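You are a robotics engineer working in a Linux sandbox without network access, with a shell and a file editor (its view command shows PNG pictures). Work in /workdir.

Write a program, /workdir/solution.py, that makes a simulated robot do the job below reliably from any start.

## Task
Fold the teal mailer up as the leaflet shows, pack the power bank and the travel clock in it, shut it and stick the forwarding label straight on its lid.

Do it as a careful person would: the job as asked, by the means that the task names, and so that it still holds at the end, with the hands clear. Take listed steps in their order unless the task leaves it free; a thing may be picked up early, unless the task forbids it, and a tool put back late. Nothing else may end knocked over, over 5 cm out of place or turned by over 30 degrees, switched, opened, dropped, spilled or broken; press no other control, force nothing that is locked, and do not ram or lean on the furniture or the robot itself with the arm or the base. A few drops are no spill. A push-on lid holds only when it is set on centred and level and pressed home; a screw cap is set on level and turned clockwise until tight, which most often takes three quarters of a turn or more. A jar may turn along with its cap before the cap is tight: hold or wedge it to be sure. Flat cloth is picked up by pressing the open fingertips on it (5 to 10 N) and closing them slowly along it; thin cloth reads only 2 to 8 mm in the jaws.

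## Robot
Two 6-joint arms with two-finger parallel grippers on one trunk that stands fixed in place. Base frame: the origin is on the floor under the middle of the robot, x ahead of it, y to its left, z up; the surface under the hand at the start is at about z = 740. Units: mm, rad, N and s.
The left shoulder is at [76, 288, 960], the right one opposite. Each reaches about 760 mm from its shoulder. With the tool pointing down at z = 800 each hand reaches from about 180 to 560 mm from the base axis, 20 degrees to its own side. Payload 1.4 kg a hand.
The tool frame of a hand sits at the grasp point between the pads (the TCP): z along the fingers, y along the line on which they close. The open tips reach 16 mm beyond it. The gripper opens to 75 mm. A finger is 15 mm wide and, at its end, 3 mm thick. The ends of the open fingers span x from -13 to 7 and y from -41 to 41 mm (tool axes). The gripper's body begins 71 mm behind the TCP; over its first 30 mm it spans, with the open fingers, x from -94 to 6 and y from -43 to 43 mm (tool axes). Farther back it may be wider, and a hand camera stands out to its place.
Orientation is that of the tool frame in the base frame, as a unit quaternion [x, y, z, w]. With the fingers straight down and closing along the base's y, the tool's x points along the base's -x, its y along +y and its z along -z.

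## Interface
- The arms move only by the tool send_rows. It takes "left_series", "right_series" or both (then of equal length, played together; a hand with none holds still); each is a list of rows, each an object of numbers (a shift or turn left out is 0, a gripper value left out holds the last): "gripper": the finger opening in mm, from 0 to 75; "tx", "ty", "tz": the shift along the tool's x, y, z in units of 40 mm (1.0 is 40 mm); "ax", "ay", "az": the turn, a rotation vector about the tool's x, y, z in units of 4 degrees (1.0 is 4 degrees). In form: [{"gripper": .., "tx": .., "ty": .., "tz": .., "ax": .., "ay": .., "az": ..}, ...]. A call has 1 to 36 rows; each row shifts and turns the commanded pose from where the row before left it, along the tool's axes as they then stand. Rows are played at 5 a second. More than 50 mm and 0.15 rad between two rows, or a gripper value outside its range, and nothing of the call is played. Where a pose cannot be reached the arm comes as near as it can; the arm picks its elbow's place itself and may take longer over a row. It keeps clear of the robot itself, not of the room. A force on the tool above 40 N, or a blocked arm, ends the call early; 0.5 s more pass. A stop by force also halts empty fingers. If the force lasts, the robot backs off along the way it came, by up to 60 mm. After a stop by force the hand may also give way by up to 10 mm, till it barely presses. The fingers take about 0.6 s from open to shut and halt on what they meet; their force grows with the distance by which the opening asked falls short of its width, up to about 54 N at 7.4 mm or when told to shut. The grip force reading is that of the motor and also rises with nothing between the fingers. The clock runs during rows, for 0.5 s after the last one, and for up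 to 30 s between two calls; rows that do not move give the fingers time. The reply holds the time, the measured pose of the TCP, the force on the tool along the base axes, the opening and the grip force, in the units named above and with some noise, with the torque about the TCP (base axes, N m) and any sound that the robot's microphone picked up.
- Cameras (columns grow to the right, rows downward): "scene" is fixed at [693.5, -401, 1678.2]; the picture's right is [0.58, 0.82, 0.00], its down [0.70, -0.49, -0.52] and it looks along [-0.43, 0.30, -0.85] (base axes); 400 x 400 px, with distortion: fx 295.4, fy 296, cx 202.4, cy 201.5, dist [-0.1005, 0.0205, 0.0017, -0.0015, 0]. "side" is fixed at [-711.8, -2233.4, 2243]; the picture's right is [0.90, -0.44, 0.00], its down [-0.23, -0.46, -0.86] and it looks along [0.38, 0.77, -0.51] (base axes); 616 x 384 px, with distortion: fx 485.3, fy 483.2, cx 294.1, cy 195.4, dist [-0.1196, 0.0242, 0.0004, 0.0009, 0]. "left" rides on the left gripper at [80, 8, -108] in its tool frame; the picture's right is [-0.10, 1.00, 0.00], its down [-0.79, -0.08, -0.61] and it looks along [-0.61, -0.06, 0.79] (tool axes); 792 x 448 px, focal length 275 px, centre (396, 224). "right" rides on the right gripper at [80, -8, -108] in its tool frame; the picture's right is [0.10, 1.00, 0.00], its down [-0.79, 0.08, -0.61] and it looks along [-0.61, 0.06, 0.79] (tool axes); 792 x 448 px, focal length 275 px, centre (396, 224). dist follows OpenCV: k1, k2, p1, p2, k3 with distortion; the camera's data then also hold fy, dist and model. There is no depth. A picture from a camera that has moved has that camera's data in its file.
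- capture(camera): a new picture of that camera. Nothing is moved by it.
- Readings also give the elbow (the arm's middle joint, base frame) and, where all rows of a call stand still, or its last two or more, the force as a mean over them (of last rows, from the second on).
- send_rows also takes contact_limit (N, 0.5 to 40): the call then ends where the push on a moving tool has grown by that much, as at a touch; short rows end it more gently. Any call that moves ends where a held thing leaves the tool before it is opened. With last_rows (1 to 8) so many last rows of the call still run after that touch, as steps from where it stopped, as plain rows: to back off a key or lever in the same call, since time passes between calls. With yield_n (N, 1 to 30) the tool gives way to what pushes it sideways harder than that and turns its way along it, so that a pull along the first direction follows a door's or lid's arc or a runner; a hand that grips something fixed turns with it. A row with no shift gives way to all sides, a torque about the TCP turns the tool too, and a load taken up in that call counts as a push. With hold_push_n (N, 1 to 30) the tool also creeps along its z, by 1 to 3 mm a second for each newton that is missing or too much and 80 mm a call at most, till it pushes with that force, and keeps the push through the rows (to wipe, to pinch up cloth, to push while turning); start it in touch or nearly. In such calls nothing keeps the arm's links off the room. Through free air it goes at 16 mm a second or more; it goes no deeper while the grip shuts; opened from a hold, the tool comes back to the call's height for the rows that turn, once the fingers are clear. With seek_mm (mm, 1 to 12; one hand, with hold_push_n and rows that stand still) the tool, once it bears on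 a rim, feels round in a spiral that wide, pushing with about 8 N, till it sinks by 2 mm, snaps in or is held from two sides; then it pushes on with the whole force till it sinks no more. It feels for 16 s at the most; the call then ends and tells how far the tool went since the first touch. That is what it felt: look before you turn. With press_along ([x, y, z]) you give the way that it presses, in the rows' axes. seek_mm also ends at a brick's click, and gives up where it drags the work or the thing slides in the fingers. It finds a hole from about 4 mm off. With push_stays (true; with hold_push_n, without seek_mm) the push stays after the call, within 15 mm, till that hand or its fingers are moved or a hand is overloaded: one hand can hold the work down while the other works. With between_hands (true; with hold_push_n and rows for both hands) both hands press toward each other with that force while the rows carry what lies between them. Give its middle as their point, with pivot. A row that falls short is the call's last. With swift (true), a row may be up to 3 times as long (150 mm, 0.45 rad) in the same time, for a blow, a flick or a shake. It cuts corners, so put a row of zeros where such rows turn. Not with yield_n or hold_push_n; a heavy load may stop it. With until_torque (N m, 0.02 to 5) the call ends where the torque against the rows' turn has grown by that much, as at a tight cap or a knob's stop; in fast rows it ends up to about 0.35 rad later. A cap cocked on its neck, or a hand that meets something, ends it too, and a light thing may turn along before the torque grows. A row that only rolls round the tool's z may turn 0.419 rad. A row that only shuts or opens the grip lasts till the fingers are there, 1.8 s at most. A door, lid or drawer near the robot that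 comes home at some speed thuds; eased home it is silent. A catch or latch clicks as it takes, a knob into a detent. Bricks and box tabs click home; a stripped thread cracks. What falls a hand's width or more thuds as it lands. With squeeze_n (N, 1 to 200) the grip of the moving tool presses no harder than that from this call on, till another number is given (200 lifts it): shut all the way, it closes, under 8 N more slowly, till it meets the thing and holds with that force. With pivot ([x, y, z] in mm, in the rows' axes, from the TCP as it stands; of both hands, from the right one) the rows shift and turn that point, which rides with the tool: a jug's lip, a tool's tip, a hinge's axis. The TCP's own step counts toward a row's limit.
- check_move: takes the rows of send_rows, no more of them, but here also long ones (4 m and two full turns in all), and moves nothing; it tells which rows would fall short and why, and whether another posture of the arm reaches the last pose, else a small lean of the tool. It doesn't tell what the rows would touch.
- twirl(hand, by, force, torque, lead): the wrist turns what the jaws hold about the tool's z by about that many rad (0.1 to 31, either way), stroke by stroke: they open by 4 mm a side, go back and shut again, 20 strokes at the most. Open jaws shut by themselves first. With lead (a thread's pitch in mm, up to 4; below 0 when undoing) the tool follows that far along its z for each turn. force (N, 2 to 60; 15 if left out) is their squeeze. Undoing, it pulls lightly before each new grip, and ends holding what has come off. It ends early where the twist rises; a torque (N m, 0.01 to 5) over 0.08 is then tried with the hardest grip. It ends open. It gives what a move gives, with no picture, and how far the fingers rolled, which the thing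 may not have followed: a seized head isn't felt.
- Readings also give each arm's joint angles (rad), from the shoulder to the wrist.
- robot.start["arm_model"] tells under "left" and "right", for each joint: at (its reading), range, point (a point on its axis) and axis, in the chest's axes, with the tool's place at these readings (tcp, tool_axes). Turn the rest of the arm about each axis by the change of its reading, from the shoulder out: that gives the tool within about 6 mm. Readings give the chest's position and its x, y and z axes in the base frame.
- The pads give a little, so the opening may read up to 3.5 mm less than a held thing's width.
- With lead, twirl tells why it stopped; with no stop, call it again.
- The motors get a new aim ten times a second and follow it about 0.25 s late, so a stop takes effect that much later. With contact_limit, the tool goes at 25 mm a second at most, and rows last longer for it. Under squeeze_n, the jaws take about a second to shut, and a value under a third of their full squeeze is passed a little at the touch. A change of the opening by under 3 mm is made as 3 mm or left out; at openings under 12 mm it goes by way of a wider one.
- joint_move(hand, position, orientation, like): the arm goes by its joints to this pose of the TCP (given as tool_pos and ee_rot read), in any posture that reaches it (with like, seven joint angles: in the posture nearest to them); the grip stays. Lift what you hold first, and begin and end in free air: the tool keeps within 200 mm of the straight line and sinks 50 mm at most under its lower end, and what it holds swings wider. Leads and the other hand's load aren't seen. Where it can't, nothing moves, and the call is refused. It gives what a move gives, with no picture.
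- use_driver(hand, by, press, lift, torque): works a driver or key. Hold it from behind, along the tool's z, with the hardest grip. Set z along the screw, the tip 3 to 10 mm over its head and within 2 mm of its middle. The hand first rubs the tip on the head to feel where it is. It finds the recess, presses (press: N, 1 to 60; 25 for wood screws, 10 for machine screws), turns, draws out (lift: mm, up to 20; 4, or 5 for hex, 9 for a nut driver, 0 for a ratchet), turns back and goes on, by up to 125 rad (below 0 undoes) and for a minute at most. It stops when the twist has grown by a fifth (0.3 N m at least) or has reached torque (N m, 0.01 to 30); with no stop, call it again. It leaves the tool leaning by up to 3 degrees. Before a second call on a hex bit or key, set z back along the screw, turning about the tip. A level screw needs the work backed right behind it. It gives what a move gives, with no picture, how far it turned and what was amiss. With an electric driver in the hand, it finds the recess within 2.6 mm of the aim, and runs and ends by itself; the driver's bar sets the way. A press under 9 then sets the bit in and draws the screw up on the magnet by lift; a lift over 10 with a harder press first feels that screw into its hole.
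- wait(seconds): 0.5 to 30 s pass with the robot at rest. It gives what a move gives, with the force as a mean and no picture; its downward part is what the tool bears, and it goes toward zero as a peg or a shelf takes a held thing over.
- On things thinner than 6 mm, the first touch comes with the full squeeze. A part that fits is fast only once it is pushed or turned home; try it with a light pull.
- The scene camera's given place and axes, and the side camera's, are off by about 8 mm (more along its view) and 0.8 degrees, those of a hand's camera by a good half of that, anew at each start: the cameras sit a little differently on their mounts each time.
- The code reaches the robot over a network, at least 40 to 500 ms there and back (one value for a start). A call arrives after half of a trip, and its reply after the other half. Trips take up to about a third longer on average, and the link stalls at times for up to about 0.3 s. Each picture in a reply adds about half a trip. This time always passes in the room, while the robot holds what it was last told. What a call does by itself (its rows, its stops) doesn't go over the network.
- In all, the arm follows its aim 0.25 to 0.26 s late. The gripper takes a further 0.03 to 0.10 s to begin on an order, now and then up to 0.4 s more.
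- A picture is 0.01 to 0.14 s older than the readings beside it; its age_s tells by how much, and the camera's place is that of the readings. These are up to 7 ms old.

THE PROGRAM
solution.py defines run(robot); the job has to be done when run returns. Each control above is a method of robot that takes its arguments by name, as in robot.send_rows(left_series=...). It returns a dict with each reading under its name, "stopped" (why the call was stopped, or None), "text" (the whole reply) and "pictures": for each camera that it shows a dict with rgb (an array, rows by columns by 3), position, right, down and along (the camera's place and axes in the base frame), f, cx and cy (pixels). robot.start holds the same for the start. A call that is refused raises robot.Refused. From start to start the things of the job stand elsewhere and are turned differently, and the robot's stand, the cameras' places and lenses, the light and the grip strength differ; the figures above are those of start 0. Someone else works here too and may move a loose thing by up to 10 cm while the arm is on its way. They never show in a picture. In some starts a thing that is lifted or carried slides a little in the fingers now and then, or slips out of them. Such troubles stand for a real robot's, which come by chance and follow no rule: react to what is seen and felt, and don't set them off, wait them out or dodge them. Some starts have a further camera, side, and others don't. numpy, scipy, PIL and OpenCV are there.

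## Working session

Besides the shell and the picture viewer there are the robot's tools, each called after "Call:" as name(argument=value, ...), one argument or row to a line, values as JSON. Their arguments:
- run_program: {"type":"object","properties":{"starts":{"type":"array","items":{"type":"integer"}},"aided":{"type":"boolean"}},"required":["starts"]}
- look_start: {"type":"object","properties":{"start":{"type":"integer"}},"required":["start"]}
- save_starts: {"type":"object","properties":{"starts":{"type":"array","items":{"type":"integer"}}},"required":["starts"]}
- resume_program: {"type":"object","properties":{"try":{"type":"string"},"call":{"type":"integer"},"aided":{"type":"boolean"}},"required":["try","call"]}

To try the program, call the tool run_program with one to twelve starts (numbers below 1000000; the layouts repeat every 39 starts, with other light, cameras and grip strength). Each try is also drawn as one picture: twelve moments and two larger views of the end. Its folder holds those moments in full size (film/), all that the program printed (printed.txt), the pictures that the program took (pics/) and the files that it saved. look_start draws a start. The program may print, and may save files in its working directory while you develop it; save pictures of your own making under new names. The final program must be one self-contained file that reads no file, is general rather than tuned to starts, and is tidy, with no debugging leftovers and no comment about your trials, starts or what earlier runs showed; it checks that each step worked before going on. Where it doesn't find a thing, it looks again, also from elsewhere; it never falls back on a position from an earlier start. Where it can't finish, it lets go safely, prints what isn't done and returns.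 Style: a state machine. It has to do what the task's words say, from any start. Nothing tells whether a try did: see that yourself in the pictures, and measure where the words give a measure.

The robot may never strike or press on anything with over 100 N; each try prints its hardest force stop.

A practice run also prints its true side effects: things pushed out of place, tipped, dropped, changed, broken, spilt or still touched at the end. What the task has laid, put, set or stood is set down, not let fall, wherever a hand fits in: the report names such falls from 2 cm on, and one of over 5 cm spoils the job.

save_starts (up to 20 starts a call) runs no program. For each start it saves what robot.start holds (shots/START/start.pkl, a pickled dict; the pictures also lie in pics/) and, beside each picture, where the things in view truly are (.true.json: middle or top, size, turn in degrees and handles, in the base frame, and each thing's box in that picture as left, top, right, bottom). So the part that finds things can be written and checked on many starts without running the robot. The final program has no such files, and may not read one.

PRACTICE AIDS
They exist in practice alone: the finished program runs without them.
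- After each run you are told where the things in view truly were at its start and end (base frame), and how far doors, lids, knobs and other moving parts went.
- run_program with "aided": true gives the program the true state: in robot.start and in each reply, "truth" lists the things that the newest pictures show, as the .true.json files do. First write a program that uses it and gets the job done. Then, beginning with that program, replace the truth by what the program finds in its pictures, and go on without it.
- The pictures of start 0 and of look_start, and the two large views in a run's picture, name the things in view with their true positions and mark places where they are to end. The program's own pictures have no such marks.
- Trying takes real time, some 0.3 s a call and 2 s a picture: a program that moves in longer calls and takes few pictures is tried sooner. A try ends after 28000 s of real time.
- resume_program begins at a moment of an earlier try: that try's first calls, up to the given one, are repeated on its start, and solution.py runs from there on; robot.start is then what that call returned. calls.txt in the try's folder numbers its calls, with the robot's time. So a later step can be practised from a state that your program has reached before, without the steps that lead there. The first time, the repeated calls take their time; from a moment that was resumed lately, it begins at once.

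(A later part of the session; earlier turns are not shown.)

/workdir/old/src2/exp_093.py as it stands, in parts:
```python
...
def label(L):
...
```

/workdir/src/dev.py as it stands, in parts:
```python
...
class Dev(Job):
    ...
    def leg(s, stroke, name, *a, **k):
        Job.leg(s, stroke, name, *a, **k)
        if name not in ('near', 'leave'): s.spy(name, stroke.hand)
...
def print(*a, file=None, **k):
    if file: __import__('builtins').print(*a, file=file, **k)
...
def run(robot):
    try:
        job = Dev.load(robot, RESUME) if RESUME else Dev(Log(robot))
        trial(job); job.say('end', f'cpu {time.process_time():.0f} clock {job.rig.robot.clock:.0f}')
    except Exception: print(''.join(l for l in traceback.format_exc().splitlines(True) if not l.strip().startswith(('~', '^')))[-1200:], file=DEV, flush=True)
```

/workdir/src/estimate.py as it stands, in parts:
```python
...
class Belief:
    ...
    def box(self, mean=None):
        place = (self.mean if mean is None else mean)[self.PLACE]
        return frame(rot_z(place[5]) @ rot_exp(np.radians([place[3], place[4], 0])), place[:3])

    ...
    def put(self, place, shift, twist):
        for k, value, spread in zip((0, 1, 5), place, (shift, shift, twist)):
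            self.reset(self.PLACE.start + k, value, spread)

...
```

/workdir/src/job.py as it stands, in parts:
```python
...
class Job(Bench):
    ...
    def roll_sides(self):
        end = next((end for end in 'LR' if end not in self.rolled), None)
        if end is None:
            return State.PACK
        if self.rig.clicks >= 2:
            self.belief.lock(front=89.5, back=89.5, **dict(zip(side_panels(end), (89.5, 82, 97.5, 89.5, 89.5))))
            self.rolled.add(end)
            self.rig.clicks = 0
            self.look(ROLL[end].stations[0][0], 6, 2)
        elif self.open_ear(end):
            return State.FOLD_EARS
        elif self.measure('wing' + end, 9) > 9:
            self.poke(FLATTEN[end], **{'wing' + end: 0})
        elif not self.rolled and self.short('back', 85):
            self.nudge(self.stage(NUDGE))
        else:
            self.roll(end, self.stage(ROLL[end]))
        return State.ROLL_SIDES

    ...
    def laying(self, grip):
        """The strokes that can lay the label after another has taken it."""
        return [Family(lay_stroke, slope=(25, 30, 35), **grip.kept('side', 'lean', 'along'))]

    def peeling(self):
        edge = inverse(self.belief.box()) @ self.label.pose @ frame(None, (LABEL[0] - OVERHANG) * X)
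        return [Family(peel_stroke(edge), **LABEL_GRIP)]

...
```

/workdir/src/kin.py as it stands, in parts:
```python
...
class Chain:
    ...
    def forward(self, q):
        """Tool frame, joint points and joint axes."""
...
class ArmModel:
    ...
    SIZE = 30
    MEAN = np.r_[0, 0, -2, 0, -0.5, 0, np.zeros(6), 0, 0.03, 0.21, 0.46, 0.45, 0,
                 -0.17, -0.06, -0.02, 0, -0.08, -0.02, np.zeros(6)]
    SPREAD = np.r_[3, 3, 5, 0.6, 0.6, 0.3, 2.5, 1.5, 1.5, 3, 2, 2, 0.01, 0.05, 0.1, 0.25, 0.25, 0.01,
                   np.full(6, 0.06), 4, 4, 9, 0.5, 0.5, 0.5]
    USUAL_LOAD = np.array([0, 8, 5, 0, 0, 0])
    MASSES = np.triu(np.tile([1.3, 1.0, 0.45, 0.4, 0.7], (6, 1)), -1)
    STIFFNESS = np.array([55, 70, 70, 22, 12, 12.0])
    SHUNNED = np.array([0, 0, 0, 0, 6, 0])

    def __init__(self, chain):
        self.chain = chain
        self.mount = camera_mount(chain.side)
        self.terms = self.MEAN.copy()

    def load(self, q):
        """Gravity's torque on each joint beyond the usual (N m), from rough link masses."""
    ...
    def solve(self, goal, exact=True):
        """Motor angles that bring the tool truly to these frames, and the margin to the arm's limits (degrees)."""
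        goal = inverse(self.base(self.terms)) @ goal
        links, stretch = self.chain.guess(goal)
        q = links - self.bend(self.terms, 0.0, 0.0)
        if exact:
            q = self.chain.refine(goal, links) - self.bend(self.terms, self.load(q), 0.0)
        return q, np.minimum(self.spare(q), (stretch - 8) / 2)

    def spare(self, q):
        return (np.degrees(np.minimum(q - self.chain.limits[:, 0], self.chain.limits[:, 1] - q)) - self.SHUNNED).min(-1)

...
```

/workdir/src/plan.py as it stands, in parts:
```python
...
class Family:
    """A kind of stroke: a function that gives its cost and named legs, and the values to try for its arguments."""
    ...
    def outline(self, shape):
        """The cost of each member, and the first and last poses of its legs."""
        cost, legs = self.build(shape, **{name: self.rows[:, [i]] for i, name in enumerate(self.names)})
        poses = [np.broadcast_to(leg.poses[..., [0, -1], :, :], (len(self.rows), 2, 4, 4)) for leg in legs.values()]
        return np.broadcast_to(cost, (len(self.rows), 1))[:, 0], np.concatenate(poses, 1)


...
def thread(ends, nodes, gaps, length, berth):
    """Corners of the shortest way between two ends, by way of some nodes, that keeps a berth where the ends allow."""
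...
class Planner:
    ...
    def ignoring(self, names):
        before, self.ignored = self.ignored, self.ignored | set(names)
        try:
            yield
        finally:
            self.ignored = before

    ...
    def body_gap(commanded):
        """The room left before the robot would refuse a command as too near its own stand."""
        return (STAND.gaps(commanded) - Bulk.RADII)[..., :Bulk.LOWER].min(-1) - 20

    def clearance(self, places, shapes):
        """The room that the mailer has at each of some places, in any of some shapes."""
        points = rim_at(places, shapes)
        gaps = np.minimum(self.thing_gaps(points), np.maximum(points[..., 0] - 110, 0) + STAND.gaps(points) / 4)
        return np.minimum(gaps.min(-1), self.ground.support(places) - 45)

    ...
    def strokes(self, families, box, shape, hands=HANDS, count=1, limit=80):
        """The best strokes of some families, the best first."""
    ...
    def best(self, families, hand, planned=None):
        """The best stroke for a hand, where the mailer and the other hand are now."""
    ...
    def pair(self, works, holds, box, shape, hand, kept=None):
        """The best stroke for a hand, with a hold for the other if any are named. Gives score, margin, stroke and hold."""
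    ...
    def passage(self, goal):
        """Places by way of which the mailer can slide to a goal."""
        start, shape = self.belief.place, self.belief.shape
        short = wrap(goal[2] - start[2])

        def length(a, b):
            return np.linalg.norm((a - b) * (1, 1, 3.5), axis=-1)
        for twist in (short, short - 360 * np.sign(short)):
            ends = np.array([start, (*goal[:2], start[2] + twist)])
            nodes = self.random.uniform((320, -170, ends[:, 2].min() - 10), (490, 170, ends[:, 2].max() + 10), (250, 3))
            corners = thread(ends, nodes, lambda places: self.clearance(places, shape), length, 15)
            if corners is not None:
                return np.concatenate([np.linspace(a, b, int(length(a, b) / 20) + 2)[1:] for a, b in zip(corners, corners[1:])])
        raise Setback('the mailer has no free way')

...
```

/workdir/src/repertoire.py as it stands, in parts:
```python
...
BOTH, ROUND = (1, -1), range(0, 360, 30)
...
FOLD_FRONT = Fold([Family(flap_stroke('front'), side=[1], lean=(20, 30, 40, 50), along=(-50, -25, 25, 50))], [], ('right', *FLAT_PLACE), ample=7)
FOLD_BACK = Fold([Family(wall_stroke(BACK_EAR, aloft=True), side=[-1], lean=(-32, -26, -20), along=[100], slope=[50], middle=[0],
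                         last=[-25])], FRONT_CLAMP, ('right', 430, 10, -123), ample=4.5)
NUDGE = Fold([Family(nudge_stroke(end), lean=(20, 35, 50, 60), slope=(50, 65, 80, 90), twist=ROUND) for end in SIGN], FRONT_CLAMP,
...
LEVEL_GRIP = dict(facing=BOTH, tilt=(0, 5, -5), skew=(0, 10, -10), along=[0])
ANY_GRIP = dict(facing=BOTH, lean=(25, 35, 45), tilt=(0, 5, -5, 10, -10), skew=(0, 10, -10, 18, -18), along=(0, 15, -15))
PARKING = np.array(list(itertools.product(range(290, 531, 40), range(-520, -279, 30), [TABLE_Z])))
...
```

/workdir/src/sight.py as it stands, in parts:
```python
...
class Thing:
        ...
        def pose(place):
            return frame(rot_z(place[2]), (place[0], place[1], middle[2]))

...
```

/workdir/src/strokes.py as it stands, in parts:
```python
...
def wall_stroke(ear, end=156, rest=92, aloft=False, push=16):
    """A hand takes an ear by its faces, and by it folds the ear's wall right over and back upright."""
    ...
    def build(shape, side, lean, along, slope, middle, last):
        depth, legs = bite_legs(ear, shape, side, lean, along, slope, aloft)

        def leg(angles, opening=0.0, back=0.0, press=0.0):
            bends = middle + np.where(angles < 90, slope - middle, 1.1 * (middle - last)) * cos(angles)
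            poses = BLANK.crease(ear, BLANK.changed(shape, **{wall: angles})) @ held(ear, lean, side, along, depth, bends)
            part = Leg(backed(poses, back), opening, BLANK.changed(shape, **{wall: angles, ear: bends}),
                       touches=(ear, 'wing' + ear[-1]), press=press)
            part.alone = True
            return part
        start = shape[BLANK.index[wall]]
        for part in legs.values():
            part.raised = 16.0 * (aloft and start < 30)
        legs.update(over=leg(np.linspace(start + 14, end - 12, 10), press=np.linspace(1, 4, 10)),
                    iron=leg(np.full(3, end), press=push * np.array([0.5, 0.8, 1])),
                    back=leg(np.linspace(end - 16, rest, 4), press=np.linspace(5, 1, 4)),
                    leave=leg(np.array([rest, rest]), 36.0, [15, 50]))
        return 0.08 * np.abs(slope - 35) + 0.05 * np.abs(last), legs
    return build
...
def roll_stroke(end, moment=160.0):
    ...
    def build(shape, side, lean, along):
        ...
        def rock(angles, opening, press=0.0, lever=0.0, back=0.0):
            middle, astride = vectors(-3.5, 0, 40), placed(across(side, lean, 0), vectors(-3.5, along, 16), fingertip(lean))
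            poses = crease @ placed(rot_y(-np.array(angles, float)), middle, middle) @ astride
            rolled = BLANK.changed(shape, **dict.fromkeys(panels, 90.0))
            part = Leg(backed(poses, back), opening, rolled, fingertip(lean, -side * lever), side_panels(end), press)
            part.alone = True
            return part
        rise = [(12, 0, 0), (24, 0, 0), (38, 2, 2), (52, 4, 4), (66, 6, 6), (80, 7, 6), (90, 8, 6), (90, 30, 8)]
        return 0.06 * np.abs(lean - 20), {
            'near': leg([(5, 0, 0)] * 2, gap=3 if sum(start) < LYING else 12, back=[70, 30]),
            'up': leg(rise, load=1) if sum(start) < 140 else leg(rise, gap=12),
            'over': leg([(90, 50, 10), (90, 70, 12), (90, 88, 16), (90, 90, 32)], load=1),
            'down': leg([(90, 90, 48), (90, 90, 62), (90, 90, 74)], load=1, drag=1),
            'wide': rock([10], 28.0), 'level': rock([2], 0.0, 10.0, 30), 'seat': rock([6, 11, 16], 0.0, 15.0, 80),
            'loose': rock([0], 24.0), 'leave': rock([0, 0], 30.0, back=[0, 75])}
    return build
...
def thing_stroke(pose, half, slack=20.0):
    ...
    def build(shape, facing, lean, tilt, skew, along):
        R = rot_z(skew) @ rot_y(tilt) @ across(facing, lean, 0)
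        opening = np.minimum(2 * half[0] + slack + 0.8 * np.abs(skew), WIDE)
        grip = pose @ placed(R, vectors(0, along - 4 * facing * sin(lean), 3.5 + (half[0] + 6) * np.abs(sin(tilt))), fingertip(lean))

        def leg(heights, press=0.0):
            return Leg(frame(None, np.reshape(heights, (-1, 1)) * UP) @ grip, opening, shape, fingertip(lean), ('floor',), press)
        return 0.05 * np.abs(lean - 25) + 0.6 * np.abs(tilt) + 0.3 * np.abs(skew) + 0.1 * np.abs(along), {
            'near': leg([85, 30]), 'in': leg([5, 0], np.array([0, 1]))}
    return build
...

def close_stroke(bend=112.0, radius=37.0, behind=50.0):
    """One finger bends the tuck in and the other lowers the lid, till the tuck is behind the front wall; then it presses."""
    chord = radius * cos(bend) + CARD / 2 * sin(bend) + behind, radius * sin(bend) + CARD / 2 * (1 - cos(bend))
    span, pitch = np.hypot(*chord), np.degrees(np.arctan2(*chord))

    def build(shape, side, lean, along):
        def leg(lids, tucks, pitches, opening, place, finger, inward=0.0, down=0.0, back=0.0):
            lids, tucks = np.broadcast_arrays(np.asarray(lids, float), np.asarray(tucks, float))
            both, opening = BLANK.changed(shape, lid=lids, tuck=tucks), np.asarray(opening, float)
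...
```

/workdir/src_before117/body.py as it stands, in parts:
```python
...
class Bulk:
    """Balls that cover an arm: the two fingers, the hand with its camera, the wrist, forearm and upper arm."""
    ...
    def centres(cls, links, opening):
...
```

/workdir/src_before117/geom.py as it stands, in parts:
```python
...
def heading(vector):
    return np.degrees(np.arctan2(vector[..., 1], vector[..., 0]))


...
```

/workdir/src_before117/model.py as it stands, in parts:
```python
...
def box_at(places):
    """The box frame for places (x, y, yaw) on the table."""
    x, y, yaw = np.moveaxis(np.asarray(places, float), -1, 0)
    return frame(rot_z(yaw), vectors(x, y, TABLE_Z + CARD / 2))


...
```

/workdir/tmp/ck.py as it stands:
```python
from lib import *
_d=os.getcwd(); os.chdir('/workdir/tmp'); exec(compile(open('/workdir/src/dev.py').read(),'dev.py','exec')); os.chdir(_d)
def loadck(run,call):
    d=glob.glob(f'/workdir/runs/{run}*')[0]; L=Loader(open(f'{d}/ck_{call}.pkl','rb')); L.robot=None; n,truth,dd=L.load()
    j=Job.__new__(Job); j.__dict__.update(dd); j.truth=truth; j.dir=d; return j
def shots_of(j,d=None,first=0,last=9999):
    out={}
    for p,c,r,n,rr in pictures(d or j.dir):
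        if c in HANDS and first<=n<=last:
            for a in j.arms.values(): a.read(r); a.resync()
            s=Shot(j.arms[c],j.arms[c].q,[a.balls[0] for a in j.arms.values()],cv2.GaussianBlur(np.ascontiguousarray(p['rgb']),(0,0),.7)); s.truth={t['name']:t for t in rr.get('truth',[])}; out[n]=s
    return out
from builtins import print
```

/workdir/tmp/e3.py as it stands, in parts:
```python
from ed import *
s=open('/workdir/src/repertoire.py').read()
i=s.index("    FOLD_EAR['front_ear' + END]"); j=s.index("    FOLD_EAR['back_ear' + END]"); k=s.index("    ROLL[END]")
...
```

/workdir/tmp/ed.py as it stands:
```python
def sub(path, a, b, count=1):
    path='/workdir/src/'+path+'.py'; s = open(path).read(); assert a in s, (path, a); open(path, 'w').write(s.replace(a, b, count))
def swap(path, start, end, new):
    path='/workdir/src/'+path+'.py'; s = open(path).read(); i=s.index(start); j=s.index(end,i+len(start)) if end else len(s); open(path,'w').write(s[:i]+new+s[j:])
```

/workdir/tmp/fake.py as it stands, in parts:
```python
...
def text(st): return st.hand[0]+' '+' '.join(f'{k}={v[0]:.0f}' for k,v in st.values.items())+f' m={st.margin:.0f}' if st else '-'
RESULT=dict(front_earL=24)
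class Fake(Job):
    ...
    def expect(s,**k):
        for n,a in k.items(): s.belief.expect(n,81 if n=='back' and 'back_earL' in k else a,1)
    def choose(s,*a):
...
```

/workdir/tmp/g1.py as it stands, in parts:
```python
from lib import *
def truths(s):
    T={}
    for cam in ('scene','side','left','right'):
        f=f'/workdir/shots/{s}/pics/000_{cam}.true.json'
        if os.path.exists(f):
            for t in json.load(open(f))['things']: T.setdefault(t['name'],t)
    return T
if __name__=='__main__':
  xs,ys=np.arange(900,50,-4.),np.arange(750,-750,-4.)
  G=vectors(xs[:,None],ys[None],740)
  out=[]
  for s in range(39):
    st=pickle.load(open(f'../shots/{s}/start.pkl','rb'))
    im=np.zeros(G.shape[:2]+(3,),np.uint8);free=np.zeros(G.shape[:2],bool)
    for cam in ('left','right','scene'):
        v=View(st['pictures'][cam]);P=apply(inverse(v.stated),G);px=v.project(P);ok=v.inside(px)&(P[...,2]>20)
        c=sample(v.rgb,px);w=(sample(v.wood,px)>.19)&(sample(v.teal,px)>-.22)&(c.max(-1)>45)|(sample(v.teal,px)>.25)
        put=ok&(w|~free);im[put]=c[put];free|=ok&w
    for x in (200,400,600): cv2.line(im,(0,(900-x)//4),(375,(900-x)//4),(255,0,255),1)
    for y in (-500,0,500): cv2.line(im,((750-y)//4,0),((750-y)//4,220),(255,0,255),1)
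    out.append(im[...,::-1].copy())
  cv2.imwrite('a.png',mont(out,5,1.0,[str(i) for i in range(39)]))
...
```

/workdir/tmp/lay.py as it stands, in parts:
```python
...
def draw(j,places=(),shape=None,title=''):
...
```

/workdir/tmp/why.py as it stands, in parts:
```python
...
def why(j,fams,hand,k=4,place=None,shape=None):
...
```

```bash
cd /workdir/tmp; python3 - <<'E'
from ed import *
sub('kin',"SHUNNED = np.array([0, 0, 0, 0, 6, 0])","SHUNNED = np.array([0, 0, 0, 3, 6, 0])")
sub('kin',"return q, np.minimum(self.spare(q), (stretch - 8) / 2)","return q, np.min([self.spare(q), self.spare(links), (stretch - 14) / 2], 0)")
sub('repertoire',"lean=(-32, -26, -20), along=[100], slope=[50], middle=[0],\n                         last=[-25])]","lean=range(-38, -13, 6), along=[100], slope=[50],\n                         middle=[0], last=[-25])]")
sub('strokes',"return 0.08 * np.abs(slope - 35) + 0.05 * np.abs(last), legs","return 0.08 * np.abs(slope - 35) + 0.05 * np.abs(last) + 0.05 * aloft * np.abs(lean + 26), legs")
sub('strokes',"'in': leg([5, 0], np.array([0, 1]))}","'in': leg([10, 7, 4, 2, 0], np.array([0, 0, 0, 0, 1]))}")
sub('strokes',"'loose': rock([0], 24.0),","'ease': rock([4], 0.0), 'loose': rock([0], 24.0),")
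sub('strokes',"def close_stroke(bend=112.0,","def close_stroke(bend=117.0,")
sub('job',"""            if self.rig.clicks >= 2:
                break
        self.leg(stroke, 'loose', step""","""            self.leg(stroke, 'ease', rest=1)
            if self.rig.clicks >= 2:
                break
        self.leg(stroke, 'loose', step""")
sub('repertoire',"ANY_GRIP = dict(facing=BOTH, lean=(25, 35, 45),","ANY_GRIP = dict(facing=BOTH, lean=(-10, 10, 25, 35, 45),")
sub('plan',"""        for twist in (short, short - 360 * np.sign(short)):
            ends = np.array([start, (*goal[:2], start[2] + twist)])
            nodes = self.random.uniform((320, -170, ends[:, 2].min() - 10), (490, 170, ends[:, 2].max() + 10), (250, 3))
            corners = thread(ends, nodes, lambda places: self.clearance(places, shape), length, 15)
""","""        for berth, twist in itertools.product((15, 7, 0), (short, short - 360 * np.sign(short))):
            ends = np.array([start, (*goal[:2], start[2] + twist)])
            nodes = self.random.uniform((260 + 4 * berth, -170, ends[:, 2].min() - 10), (490, 170, ends[:, 2].max() + 10), (250, 3))
            corners = thread(ends, nodes, lambda places: self.clearance(places, shape), length, berth)
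""")
E
grep -n "spare(" ../src/*.py | cut -c1-170; (python3 fake.py 0 22 23 > o1.txt 2>&1 &  python3 fake.py 29 17 12 > o2.txt 2>&1; wait); cat o1.txt o2.txt
```

```text
../src/kin.py:138:        return q, np.min([self.spare(q), self.spare(links), (stretch - 14) / 2], 0)
../src/kin.py:140:    def spare(self, q):
../src/plan.py:172:            margins += [spare.min(), arm.model.spare(urged).min() + 4, self.work_gaps(balls, card.min(1)).min(),
0 31s calls 73+19 rows 1054 {'P': 1, 'd': 5, 't': 1} {} FOLD_BACK: there is no place with room for the next fold fold_back stage site station
22 19s calls 83+21 rows 1099 {'P': 2, 'd': 5, 't': 1} {} FOLD_BACK: there is no place with room for the next fold fold_back stage site station
23 55s calls 432+76 rows 4126 {'P': 2, 'd': 6, 't': 18, 's': 9} {'LAY_LABEL': 1.2} 
29 8s calls 37+10 rows 434 {'P': 1, 'd': 2} {} RAISE_FRONT: the right hand has no room for its stroke raise_front stage site set_aside set_aside choose choose
17 66s calls 404+73 rows 3283 {'P': 15, 'd': 4, 't': 9, 's': 6} {} PACK: loop 
12 115s calls 424+72 rows 4032 {'P': 2, 'd': 4, 't': 18, 's': 10} {'FOLD_EARS': 3.1, 'ROLL_SIDES': 2.6} 
```

```bash
cd /workdir/tmp; cat > l4.py <<'E'
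from why import *
from fake import Fake
for n in range(39):
    j=Fake(n,False); P=j.planner; j.belief.put((420,-30,-130),1,1)
    for k,v in dict(front=90,back=90,lid=90,tuck=90,wingL=90,wingR=90,**{a+e:90 for a in ('outer','top','inner','front_ear','back_ear') for e in 'LR'}).items(): j.belief.expect(k,v,1)
    for i in j.items: del P.blocks[i.name]
    ss=P.strokes(j.peeling(),j.belief.box(),j.belief.shape,['left'],count=30,limit=300)
    ok=next(((s,l) for s in ss for l in [P.best(j.laying(s),'left')] if l),None)
    if not ok or min(ok[0].margin,ok[1].margin)<7: print(n,j.label.pose[:2,3],round(heading(j.label.pose[:3,0])),len(ss),*(map(text,ok) if ok else ['NONE']))
    if not ok:
        why(j,j.peeling(),'left',6)
        for s in ss[:3]: print(text(s)); why(j,j.laying(s),'left',1)
E
python3 l4.py
```

```text
4 [298. 472.] 161 0 NONE
   l side=-1 lean=-30 slope=70 along=42 m=-10 | -10 near spare j5@0; -7 lift spare j5@3; -6 near urged
   l side=-1 lean=-30 slope=62 along=42 m=-15 | -15 near spare j5@0; -11 near urged; -10 lift spare j5@3
   l side=-1 lean=-20 slope=70 along=42 m=-19 | -19 near spare j5@0; -16 lift spare j5@3; -15 near urged
   l side=-1 lean=-30 slope=55 along=42 m=-20 | -20 near spare j5@0; -18 near body; -16 near urged
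   l side=1 lean=30 slope=70 along=42 m=-23 | -23 near room@0 finger13; -14 in room@0 finger13; -6 lift room@3 finger13
   l side=1 lean=30 slope=62 along=42 m=-23 | -23 near room@0 finger13; -14 in room@0 finger13; -14 shut room@0 finger13
5 [374. 431.] 165 16 l side=1 lean=20 slope=62 along=42 m=15 l slope=35 side=1 lean=20 along=42 m=5
17 [368. 493.] 147 0 NONE
   l side=1 lean=30 slope=70 along=42 m=-30 | -30 near room@0 arm1; -24 lift room@3 arm1; -10 in room@0 arm0
   l side=-1 lean=-30 slope=70 along=42 m=-32 | -32 near spare j5@0; -29 lift spare j5@3; -28 near urged
   l side=-1 lean=-30 slope=62 along=42 m=-34 | -34 near spare j5@0; -30 lift spare j5@3; -30 near urged
   l side=1 lean=20 slope=70 along=42 m=-34 | -34 near room@0 arm0; -27 lift room@3 palm13; -17 in room@0 arm2
   l side=-1 lean=-30 slope=55 along=42 m=-36 | -36 near spare j5@0; -32 near urged; -31 lift spare j5@3
   l side=-1 lean=-20 slope=70 along=42 m=-37 | -37 near spare j5@0; -35 lift spare j5@3; -33 near urged
23 [397. 482.] 172 4 NONE
   l side=-1 lean=-30 slope=70 along=42 m=11 | 11 near room@0 palm23; 13 near spare j5@0; 13 lift spare j5@3
   l side=-1 lean=-30 slope=62 along=42 m=11 | 11 lift room@0 palm23; 12 near spare j5@0; 13 near room@1 palm23
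   l side=-1 lean=-30 slope=55 along=42 m=11 | 11 in room@0 palm23; 11 lift room@3 palm23; 11 near room@0 palm23
   l side=-1 lean=-30 slope=45 along=42 m=3 | 3 near spare j2@0; 5 near room@0 palm23; 7 near urged
   l side=-1 lean=-30 slope=35 along=42 m=-6 | -6 near spare j2@0; -2 near urged; 5 near room@0 palm23
   l side=1 lean=30 slope=70 along=42 m=-11 | -11 near room@0 finger13; -3 lift room@2 palm2; 13 peel room@0 palm2
l side=-1 lean=-30 slope=55 along=42 m=11
   l slope=35 side=-1 lean=-30 along=42 m=-4 | -4 out body; 8 down body; 28 out spare j4@3
l side=-1 lean=-30 slope=62 along=42 m=11
   l slope=35 side=-1 lean=-30 along=42 m=-4 | -4 out body; 8 down body; 28 out spare j4@3
l side=-1 lean=-30 slope=70 along=42 m=11
   l slope=35 side=-1 lean=-30 along=42 m=-4 | -4 out body; 8 down body; 28 out spare j4@3
32 [524. 448.] 158 29 l side=1 lean=30 slope=45 along=42 m=18 l slope=35 side=1 lean=30 along=42 m=3
```

```bash
cd /workdir/tmp; (python3 fake.py -v 17 > o1.txt 2>&1 &  python3 fake.py -v 29 > o2.txt 2>&1; wait); grep -E "grasp|parked" o1.txt | head -12; tail -12 o2.txt; cat > fb2.py <<'E'
from why import *
from fake import Fake
from lay import draw
os.environ['STOP']='FOLD_BACK'; ims=[]
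for n in (0,22):
    j=Fake(n,False); j.run(); P=j.planner; shape=j.belief.shape; print(n,j.belief.place,{k:b.pose[:2,3] for k,b in P.blocks.items()})
    with P.ignoring(i.name for i in j.items):
        places=np.array(list(itertools.product(range(310,461,15),range(-180,181,20),range(-170,-95,6))),float)
        cl=P.clearance(places,shape); fam=FOLD_BACK.works[0]; cost,poses=fam.outline(shape); out=[]
        for p,c in zip(places[cl>10],cl[cl>10]):
            sp=P.arms['right'].model.solve(box_at(p)@poses,exact=False)[1].min(1).max()
            if sp>0: out.append((min(sp,c/2),sp,c,p))
        out.sort(key=lambda o:-o[0]); print(len(out))
        for m,sp,c,p in out[:40:5]:
            sc,mg,w,h=P.pair(FOLD_BACK.works,FOLD_BACK.holds,box_at(p),shape,'right'); print(p,round(sp),round(c),round(mg),text(w),text(h), w and P.clearance(p,w.shapes))
            if not w: why(j,FOLD_BACK.works,'right',1,p)
    ims.append(draw(j,[o[3] for o in out[:1]]))
cv2.imwrite('a.png',np.hstack(ims))
E
python3 fb2.py
```

```text
  grasp travel clock r facing=-1 lean=-10 tilt=0 skew=0 along=0 m=14
  parked travel clock [ 290. -430.]
  grasp power bank r facing=1 lean=25 tilt=0 skew=0 along=0 m=20
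  parked power bank [ 490. -430.]
  grasp power bank r facing=1 tilt=0 skew=0 along=0 lean=35 m=18
  grasp travel clock r facing=-1 lean=-10 tilt=0 skew=0 along=0 m=19
  parked travel clock [ 290. -430.]
  grasp travel clock r facing=-1 lean=-10 tilt=0 skew=0 along=0 m=19
  parked travel clock [ 290. -430.]
  grasp travel clock r facing=-1 lean=-10 tilt=0 skew=0 along=0 m=19
  parked travel clock [ 290. -430.]
  grasp travel clock r facing=-1 lean=-10 tilt=0 skew=0 along=0 m=19
== RAISE_EAR 2s 2
  grasp travel clock r facing=1 lean=25 tilt=0 skew=0 along=0 m=18
  stroke r skew=0 facing=1 lean=25 tilt=0 along=0 m=20
  parked travel clock [ 330. -520.]
  drag [ 335.  -11. -104.] [ 370. -110. -119.] [ 352.   -85.  -113.6]
  drag [ 352.   -85.  -113.6] [ 370. -110. -119.] [ 370. -110. -119.]
  stroke l side=1 lean=10 along=78 m=12
== RAISE_EAR 5s 30
== RAISE_FRONT 5s 30
  grasp power bank r facing=-1 lean=-10 tilt=0 skew=0 along=0 m=20
29 5s calls 37+10 rows 434 {'P': 1, 'd': 2} {} RAISE_FRONT: the right hand has no room for its stroke raise_front stage site set_aside set_aside choose choose
0 [ 400.  -75. -143.] {'power bank': array([ 243., -371.]), 'feeder': array([413.9, 346.2]), 'travel clock': array([ 330., -490.])}
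408
[ 385.  100. -152.] 24 42 0 - - None
   r side=-1 lean=-32 along=100 slope=50 middle=0 last=-25 m=-51 | -51 iron body; -41 leave body; -41 over body
[ 370.  100. -152.] 22 40 0 - - None
   r side=-1 lean=-32 along=100 slope=50 middle=0 last=-25 m=-51 | -51 iron body; -41 back body; -41 leave body
[ 355.  100. -152.] 19 36 0 - - None
   r side=-1 lean=-26 along=100 slope=50 middle=0 last=-25 m=-51 | -51 iron body; -41 back body; -41 leave body
[ 385.  140. -158.] 19 34 0 - - None
   r side=-1 lean=-14 along=100 slope=50 middle=0 last=-25 m=-53 | -53 iron body; -42 over body; -42 back body
[ 385.   60. -152.] 15 42 0 - - None
   r side=-1 lean=-38 along=100 slope=50 middle=0 last=-25 m=-51 | -51 iron body; -41 leave body; -41 over body
[ 400.   60. -152.] 17 30 0 - - None
   r side=-1 lean=-38 along=100 slope=50 middle=0 last=-25 m=-45 | -45 iron body; -41 leave body; -27 over body
[ 430.  120. -164.] 16 30 0 - - None
   r side=-1 lean=-38 along=100 slope=50 middle=0 last=-25 m=-41 | -41 leave body; -26 iron body; -23 over body
[ 370.   60. -152.] 14 51 0 - - None
   r side=-1 lean=-38 along=100 slope=50 middle=0 last=-25 m=-51 | -51 iron body; -41 back body; -41 leave body
22 [389.7 -59.5 229.1] {'feeder': array([493.9, 373.6]), 'power bank': array([ 290., -430.]), 'travel clock': array([ 410., -430.])}
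586
[ 385.  100. -152.] 24 48 0 - - None
   r side=-1 lean=-32 along=100 slope=50 middle=0 last=-25 m=-51 | -51 iron body; -41 leave body; -41 over body
[ 400.  100. -158.] 22 45 0 - - None
   r side=-1 lean=-38 along=100 slope=50 middle=0 last=-25 m=-51 | -51 iron body; -41 leave body; -41 over body
[ 385.  140. -158.] 19 46 0 - - None
   r side=-1 lean=-14 along=100 slope=50 middle=0 last=-25 m=-53 | -53 iron body; -42 over body; -42 back body
[ 385.  100. -146.] 20 36 0 - - None
   r side=-1 lean=-38 along=100 slope=50 middle=0 last=-25 m=-51 | -51 iron body; -41 leave body; -25 over body
[ 355.  100. -146.] 18 43 0 - - None
   r side=-1 lean=-38 along=100 slope=50 middle=0 last=-25 m=-51 | -51 iron body; -41 leave body; -41 over body
[ 400.   80. -152.] 21 34 0 - - None
   r side=-1 lean=-32 along=100 slope=50 middle=0 last=-25 m=-47 | -47 iron body; -41 leave body; -30 over body
[310. 140. -98.] 16 36 0 - - None
   r side=-1 lean=-20 along=100 slope=50 middle=0 last=-25 m=-16 | -16 iron body; -11 back room@3 palm23; -10 over room@5 palm23
[ 385.  120. -146.] 24 31 0 - - None
   r side=-1 lean=-32 along=100 slope=50 middle=0 last=-25 m=-51 | -51 iron body; -41 leave body; -29 over body
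```

```bash
cd /workdir/tmp; cat > fb2.py <<'E'
from why import *
from fake import Fake
from lay import draw
os.environ['STOP']='FOLD_BACK'; ims=[]
def mk(ear,side,sg,**k): return Family(wall_stroke(ear,aloft=True,end=k.pop('end',156)),side=[side],along=[100*sg],**{**dict(lean=range(-38,-13,6),slope=[50],middle=[0],last=[-25]),**k})
fams={'now':('right',FOLD_BACK.works[0]),'left':('left',mk('back_earL',1,-1)),'last':('right',mk('back_earR',-1,1,last=(-45,-25,-5,15))),'middle':('right',mk('back_earR',-1,1,middle=(-15,0,15),last=(-40,-25,-10))),'lean':('right',mk('back_earR',-1,1,lean=range(-50,-7,6)))}
for n in map(int,sys.argv[1:]):
    j=Fake(n,False); j.run(); P=j.planner; shape=j.belief.shape; print(n,j.belief.place)
    with P.ignoring(i.name for i in j.items):
      for key,(hand,fam) in fams.items():
        places=np.array(list(itertools.product(range(340,501,15),range(-200,201,25),range(-170,-95,8) if hand=='right' else range(-84,-10,8))),float)
        cl=P.clearance(places,shape); cost,poses=fam.outline(shape); out=[]; arm=P.arms[hand]
        for p,c in zip(places[cl>8],cl[cl>8]):
            q,sp=arm.model.solve(box_at(p)@poses,exact=False)
            if sp.min(1).max()<0: continue
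            bg=P.body_gap(Bulk.centres(arm.chain.forward(q[:,8:]),0.)).min(1); m=np.minimum(sp.min(1),bg-12)
            if m.max()>-8: out.append((min(m.max(),c/2),c,p))
        out.sort(key=lambda o:-o[0]); print(' ',key,len(out),sum(o[0]>3 for o in out))
        for m,c,p in out[:9:3]:
            sc,mg,w,h=P.pair([fam],FOLD_BACK.holds,box_at(p),shape,hand); print('     ',p,round(m),round(c),round(mg),text(w),text(h), w and round(P.clearance(p,w.shapes)))
            if not w: why(j,[fam],hand,1,p)
E
(python3 fb2.py 0 > o1.txt 2>&1 & python3 fb2.py 22 > o2.txt 2>&1; wait); cat o1.txt o2.txt; grep -h -B3 "lean=-.*slope=50" ../runs/*_start39/dev.txt ../runs/*_start0/dev.txt | cut -c1-120 | tail
```

```text
0 [ 400.  -75. -143.]
  now 0 0
  left 12 7
      [ 340. -200.  -84.] 6 12 0 - - None
   l side=1 along=-100 lean=-20 slope=50 middle=0 last=-25 m=-11 | -28 other; -11 back room@3 palm23; -11 over room@5 palm23
      [370.  75. -68.] 6 16 0 - - None
   l side=1 along=-100 lean=-32 slope=50 middle=0 last=-25 m=-16 | -16 in room@0 finger16; -16 near room@0 finger15; -15 over room@8 palm23
      [385. 100. -60.] 5 9 0 - - None
   l side=1 along=-100 lean=-20 slope=50 middle=0 last=-25 m=-16 | -16 in room@0 finger14; -16 near room@0 finger14; -16 leave room@0 finger17
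  last 41 22
      [ 355.  -75. -122.] 6 18 0 - - None
   r side=-1 along=100 lean=-20 slope=50 middle=0 last=-45 m=-22 | -22 iron body; -11 back room@3 palm23; -10 over room@5 palm23
      [ 340.    0. -114.] 6 12 0 - - None
   r side=-1 along=100 lean=-20 slope=50 middle=0 last=-45 m=-18 | -18 iron body; -11 back room@3 palm23; -10 over room@5 palm23
      [ 355.  -50. -122.] 6 12 0 - - None
   r side=-1 along=100 lean=-20 slope=50 middle=0 last=-45 m=-22 | -22 iron body; -11 back room@3 palm23; -11 over room@5 palm23
  middle 65 28
      [ 340.  -25. -114.] 6 12 0 - - None
   r side=-1 along=100 lean=-20 slope=50 middle=15 last=-40 m=-22 | -22 iron body; -14 over room@6 palm23; -14 back room@3 palm23
      [ 340.   50. -114.] 6 12 0 - - None
   r side=-1 along=100 lean=-20 slope=50 middle=15 last=-40 m=-20 | -20 iron body; -17 leave spare j3@1; -14 over room@6 palm23
      [ 355.   25. -122.] 6 12 0 - - None
   r side=-1 along=100 lean=-20 slope=50 middle=0 last=-40 m=-22 | -22 iron body; -11 back room@3 palm23; -11 over room@5 palm23
  lean 1 0
      [ 340.  -75. -114.] -8 12 0 - - None
   r side=-1 along=100 lean=-20 slope=50 middle=0 last=-25 m=-22 | -22 iron body; -10 back room@3 palm23; -10 over room@5 palm23
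22 [389.7 -59.5 229.1]
  now 33 18
      [ 445. -200. -130.] 8 21 0 - - None
   r side=-1 lean=-26 along=100 slope=50 middle=0 last=-25 m=5 | 5 in room@0 finger13; 6 back room@3 palm23; 7 over room@5 palm23
      [340.   0. -98.] 6 12 5 r side=-1 lean=-26 along=100 slope=50 middle=0 last=-25 m=5 l side=-1 lean=15 along=-40 m=43 12
      [ 340.    0. -106.] 6 12 0 - - None
   r side=-1 lean=-20 along=100 slope=50 middle=0 last=-25 m=-10 | -10 back room@3 palm23; -10 over room@5 palm23; -6 iron body
  left 24 13
      [ 340. -175.  -84.] 17 34 0 - - None
   l side=1 along=-100 lean=-26 slope=50 middle=0 last=-25 m=-10 | -10 shut spare j3@0; -10 in spare j3@0; -5 near spare j3@1
      [ 355. -175.  -84.] 10 19 0 - - None
   l side=1 along=-100 lean=-20 slope=50 middle=0 last=-25 m=-11 | -11 back room@3 palm23; -11 over room@5 palm23; -6 leave room@0 palm23
      [ 355. -175.  -76.] 8 16 0 - - None
   l side=1 along=-100 lean=-20 slope=50 middle=0 last=-25 m=-11 | -22 other; -11 back room@3 palm23; -10 over room@5 palm23
  last 130 90
      [ 370.  -25. -122.] 12 24 0 - - None
   r side=-1 along=100 lean=-26 slope=50 middle=0 last=-45 m=-10 | -10 iron body; 6 in room@0 finger13; 6 back room@3 palm23
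      [ 430. -150. -138.] 10 21 0 - - None
   r side=-1 along=100 lean=-26 slope=50 middle=0 last=-45 m=6 | 6 in room@0 finger13; 6 back room@3 palm23; 7 over room@5 palm23
      [ 400. -100. -130.] 10 30 3 r side=-1 along=100 lean=-26 slope=50 middle=0 last=-45 m=3 l side=-1 lean=15 along=-40 m=17 30
  middle 162 109
      [ 415.  -75. -146.] 12 24 0 r side=-1 along=100 lean=-26 slope=50 middle=-15 last=-40 m=0 l side=1 lean=15 along=-40 m=18 24
      [ 400.  -25. -138.] 10 19 -2 r side=-1 along=100 lean=-26 slope=50 middle=-15 last=-40 m=-2 l side=1 lean=15 along=-40 m=26 19
      [ 415.  -50. -146.] 9 19 0 r side=-1 along=100 lean=-26 slope=50 middle=-15 last=-40 m=0 l side=1 lean=15 along=-40 m=24 19
  lean 39 18
      [ 445. -200. -130.] 8 21 0 - - None
   r side=-1 along=100 lean=-26 slope=50 middle=0 last=-25 m=5 | 5 in room@0 finger13; 6 back room@3 palm23; 7 over room@5 palm23
      [340.   0. -98.] 6 12 5 r side=-1 along=100 lean=-26 slope=50 middle=0 last=-25 m=5 l side=-1 lean=15 along=-40 m=43 12
      [ 340.    0. -106.] 6 12 0 - - None
   r side=-1 along=100 lean=-20 slope=50 middle=0 last=-25 m=-10 | -10 back room@3 palm23; -10 over room@5 palm23; -6 iron body
```

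```bash
cd /workdir && ls && wc -l src/*.py && cat build.sh && cat exp.py && ls tmp | head -80
```

```text
PARTS
brief.sh
build.sh
dry.py
exp.py
exp_batch.py
last.sh
old
part.sh
pics
pics.py
runs
shots
show.sh
solution.py
src
src_before117
start0
sum.sh
tmp
   280 src/bench.py
    55 src/body.py
   138 src/dev.py
   103 src/edges.py
   244 src/estimate.py
   155 src/geom.py
   633 src/job.py
   146 src/kin.py
   150 src/model.py
   171 src/motion.py
   355 src/plan.py
    63 src/repertoire.py
   153 src/sight.py
   363 src/strokes.py
  3009 total
#!/bin/bash
# usage: build.sh        dev build (PARTS + dev + exp.py);  build.sh final: PARTS only
cd /workdir; for p in $(cat PARTS); do cat src/$p.py; done > solution.py
[ "$1" = final ] || cat src/dev.py exp.py >> solution.py
python3 -c "import ast;ast.parse(open('/workdir/solution.py').read())"
STOP=[]; Dev.SPY=['SHUT']; PATIENCE=6
_follow=Dev.follow
def follow(s,stroke,name,part=slice(None),*a,**k):
    if s.state.name!='SHUT' or name not in ('swing','lower','press'): return _follow(s,stroke,name,part,*a,**k)
    for i in range(len(stroke.legs[name].poses)): k['offset']=_follow(s,stroke,name,slice(i,i+1),*a,**k)
    return k['offset']
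Dev.follow=follow
a.png
all.sh
all.txt
avg.png
b.png
c1.py
c2.py
c3.py
c4.py
c5.py
c6.py
calib.pkl
calib2.py
calib3.py
calib_fit.py
ck.py
cmdq.py
curlmap.py
d1.py
d2.py
dev.txt
dry
e1.py
e2.py
e3.py
ed.py
fake.py
fb1.py
fb2.py
flatfit.py
fr.pkl
fr.py
fr2.py
fr3.py
g1.py
g2.py
hand.py
items.py
items2.py
j1.py
kin.py
l1.py
l2.py
l3.py
l4.py
l5.py
l6.py
labmap.py
lay.py
lib.py
lidmap.py
m1.py
m2.py
m3.py
m4.py
m5.py
maps.py
mem.txt
mont.py
o1.txt
o2.txt
outline.py
ov.py
p1.py
plan.py
put.py
q4.py
q5.py
r1.py
r2.py
r3.py
rd.py
rect.py
rq.py
scene0.png
scene1.png
selfgap.py
stand.py
t1.py
t10.py
```

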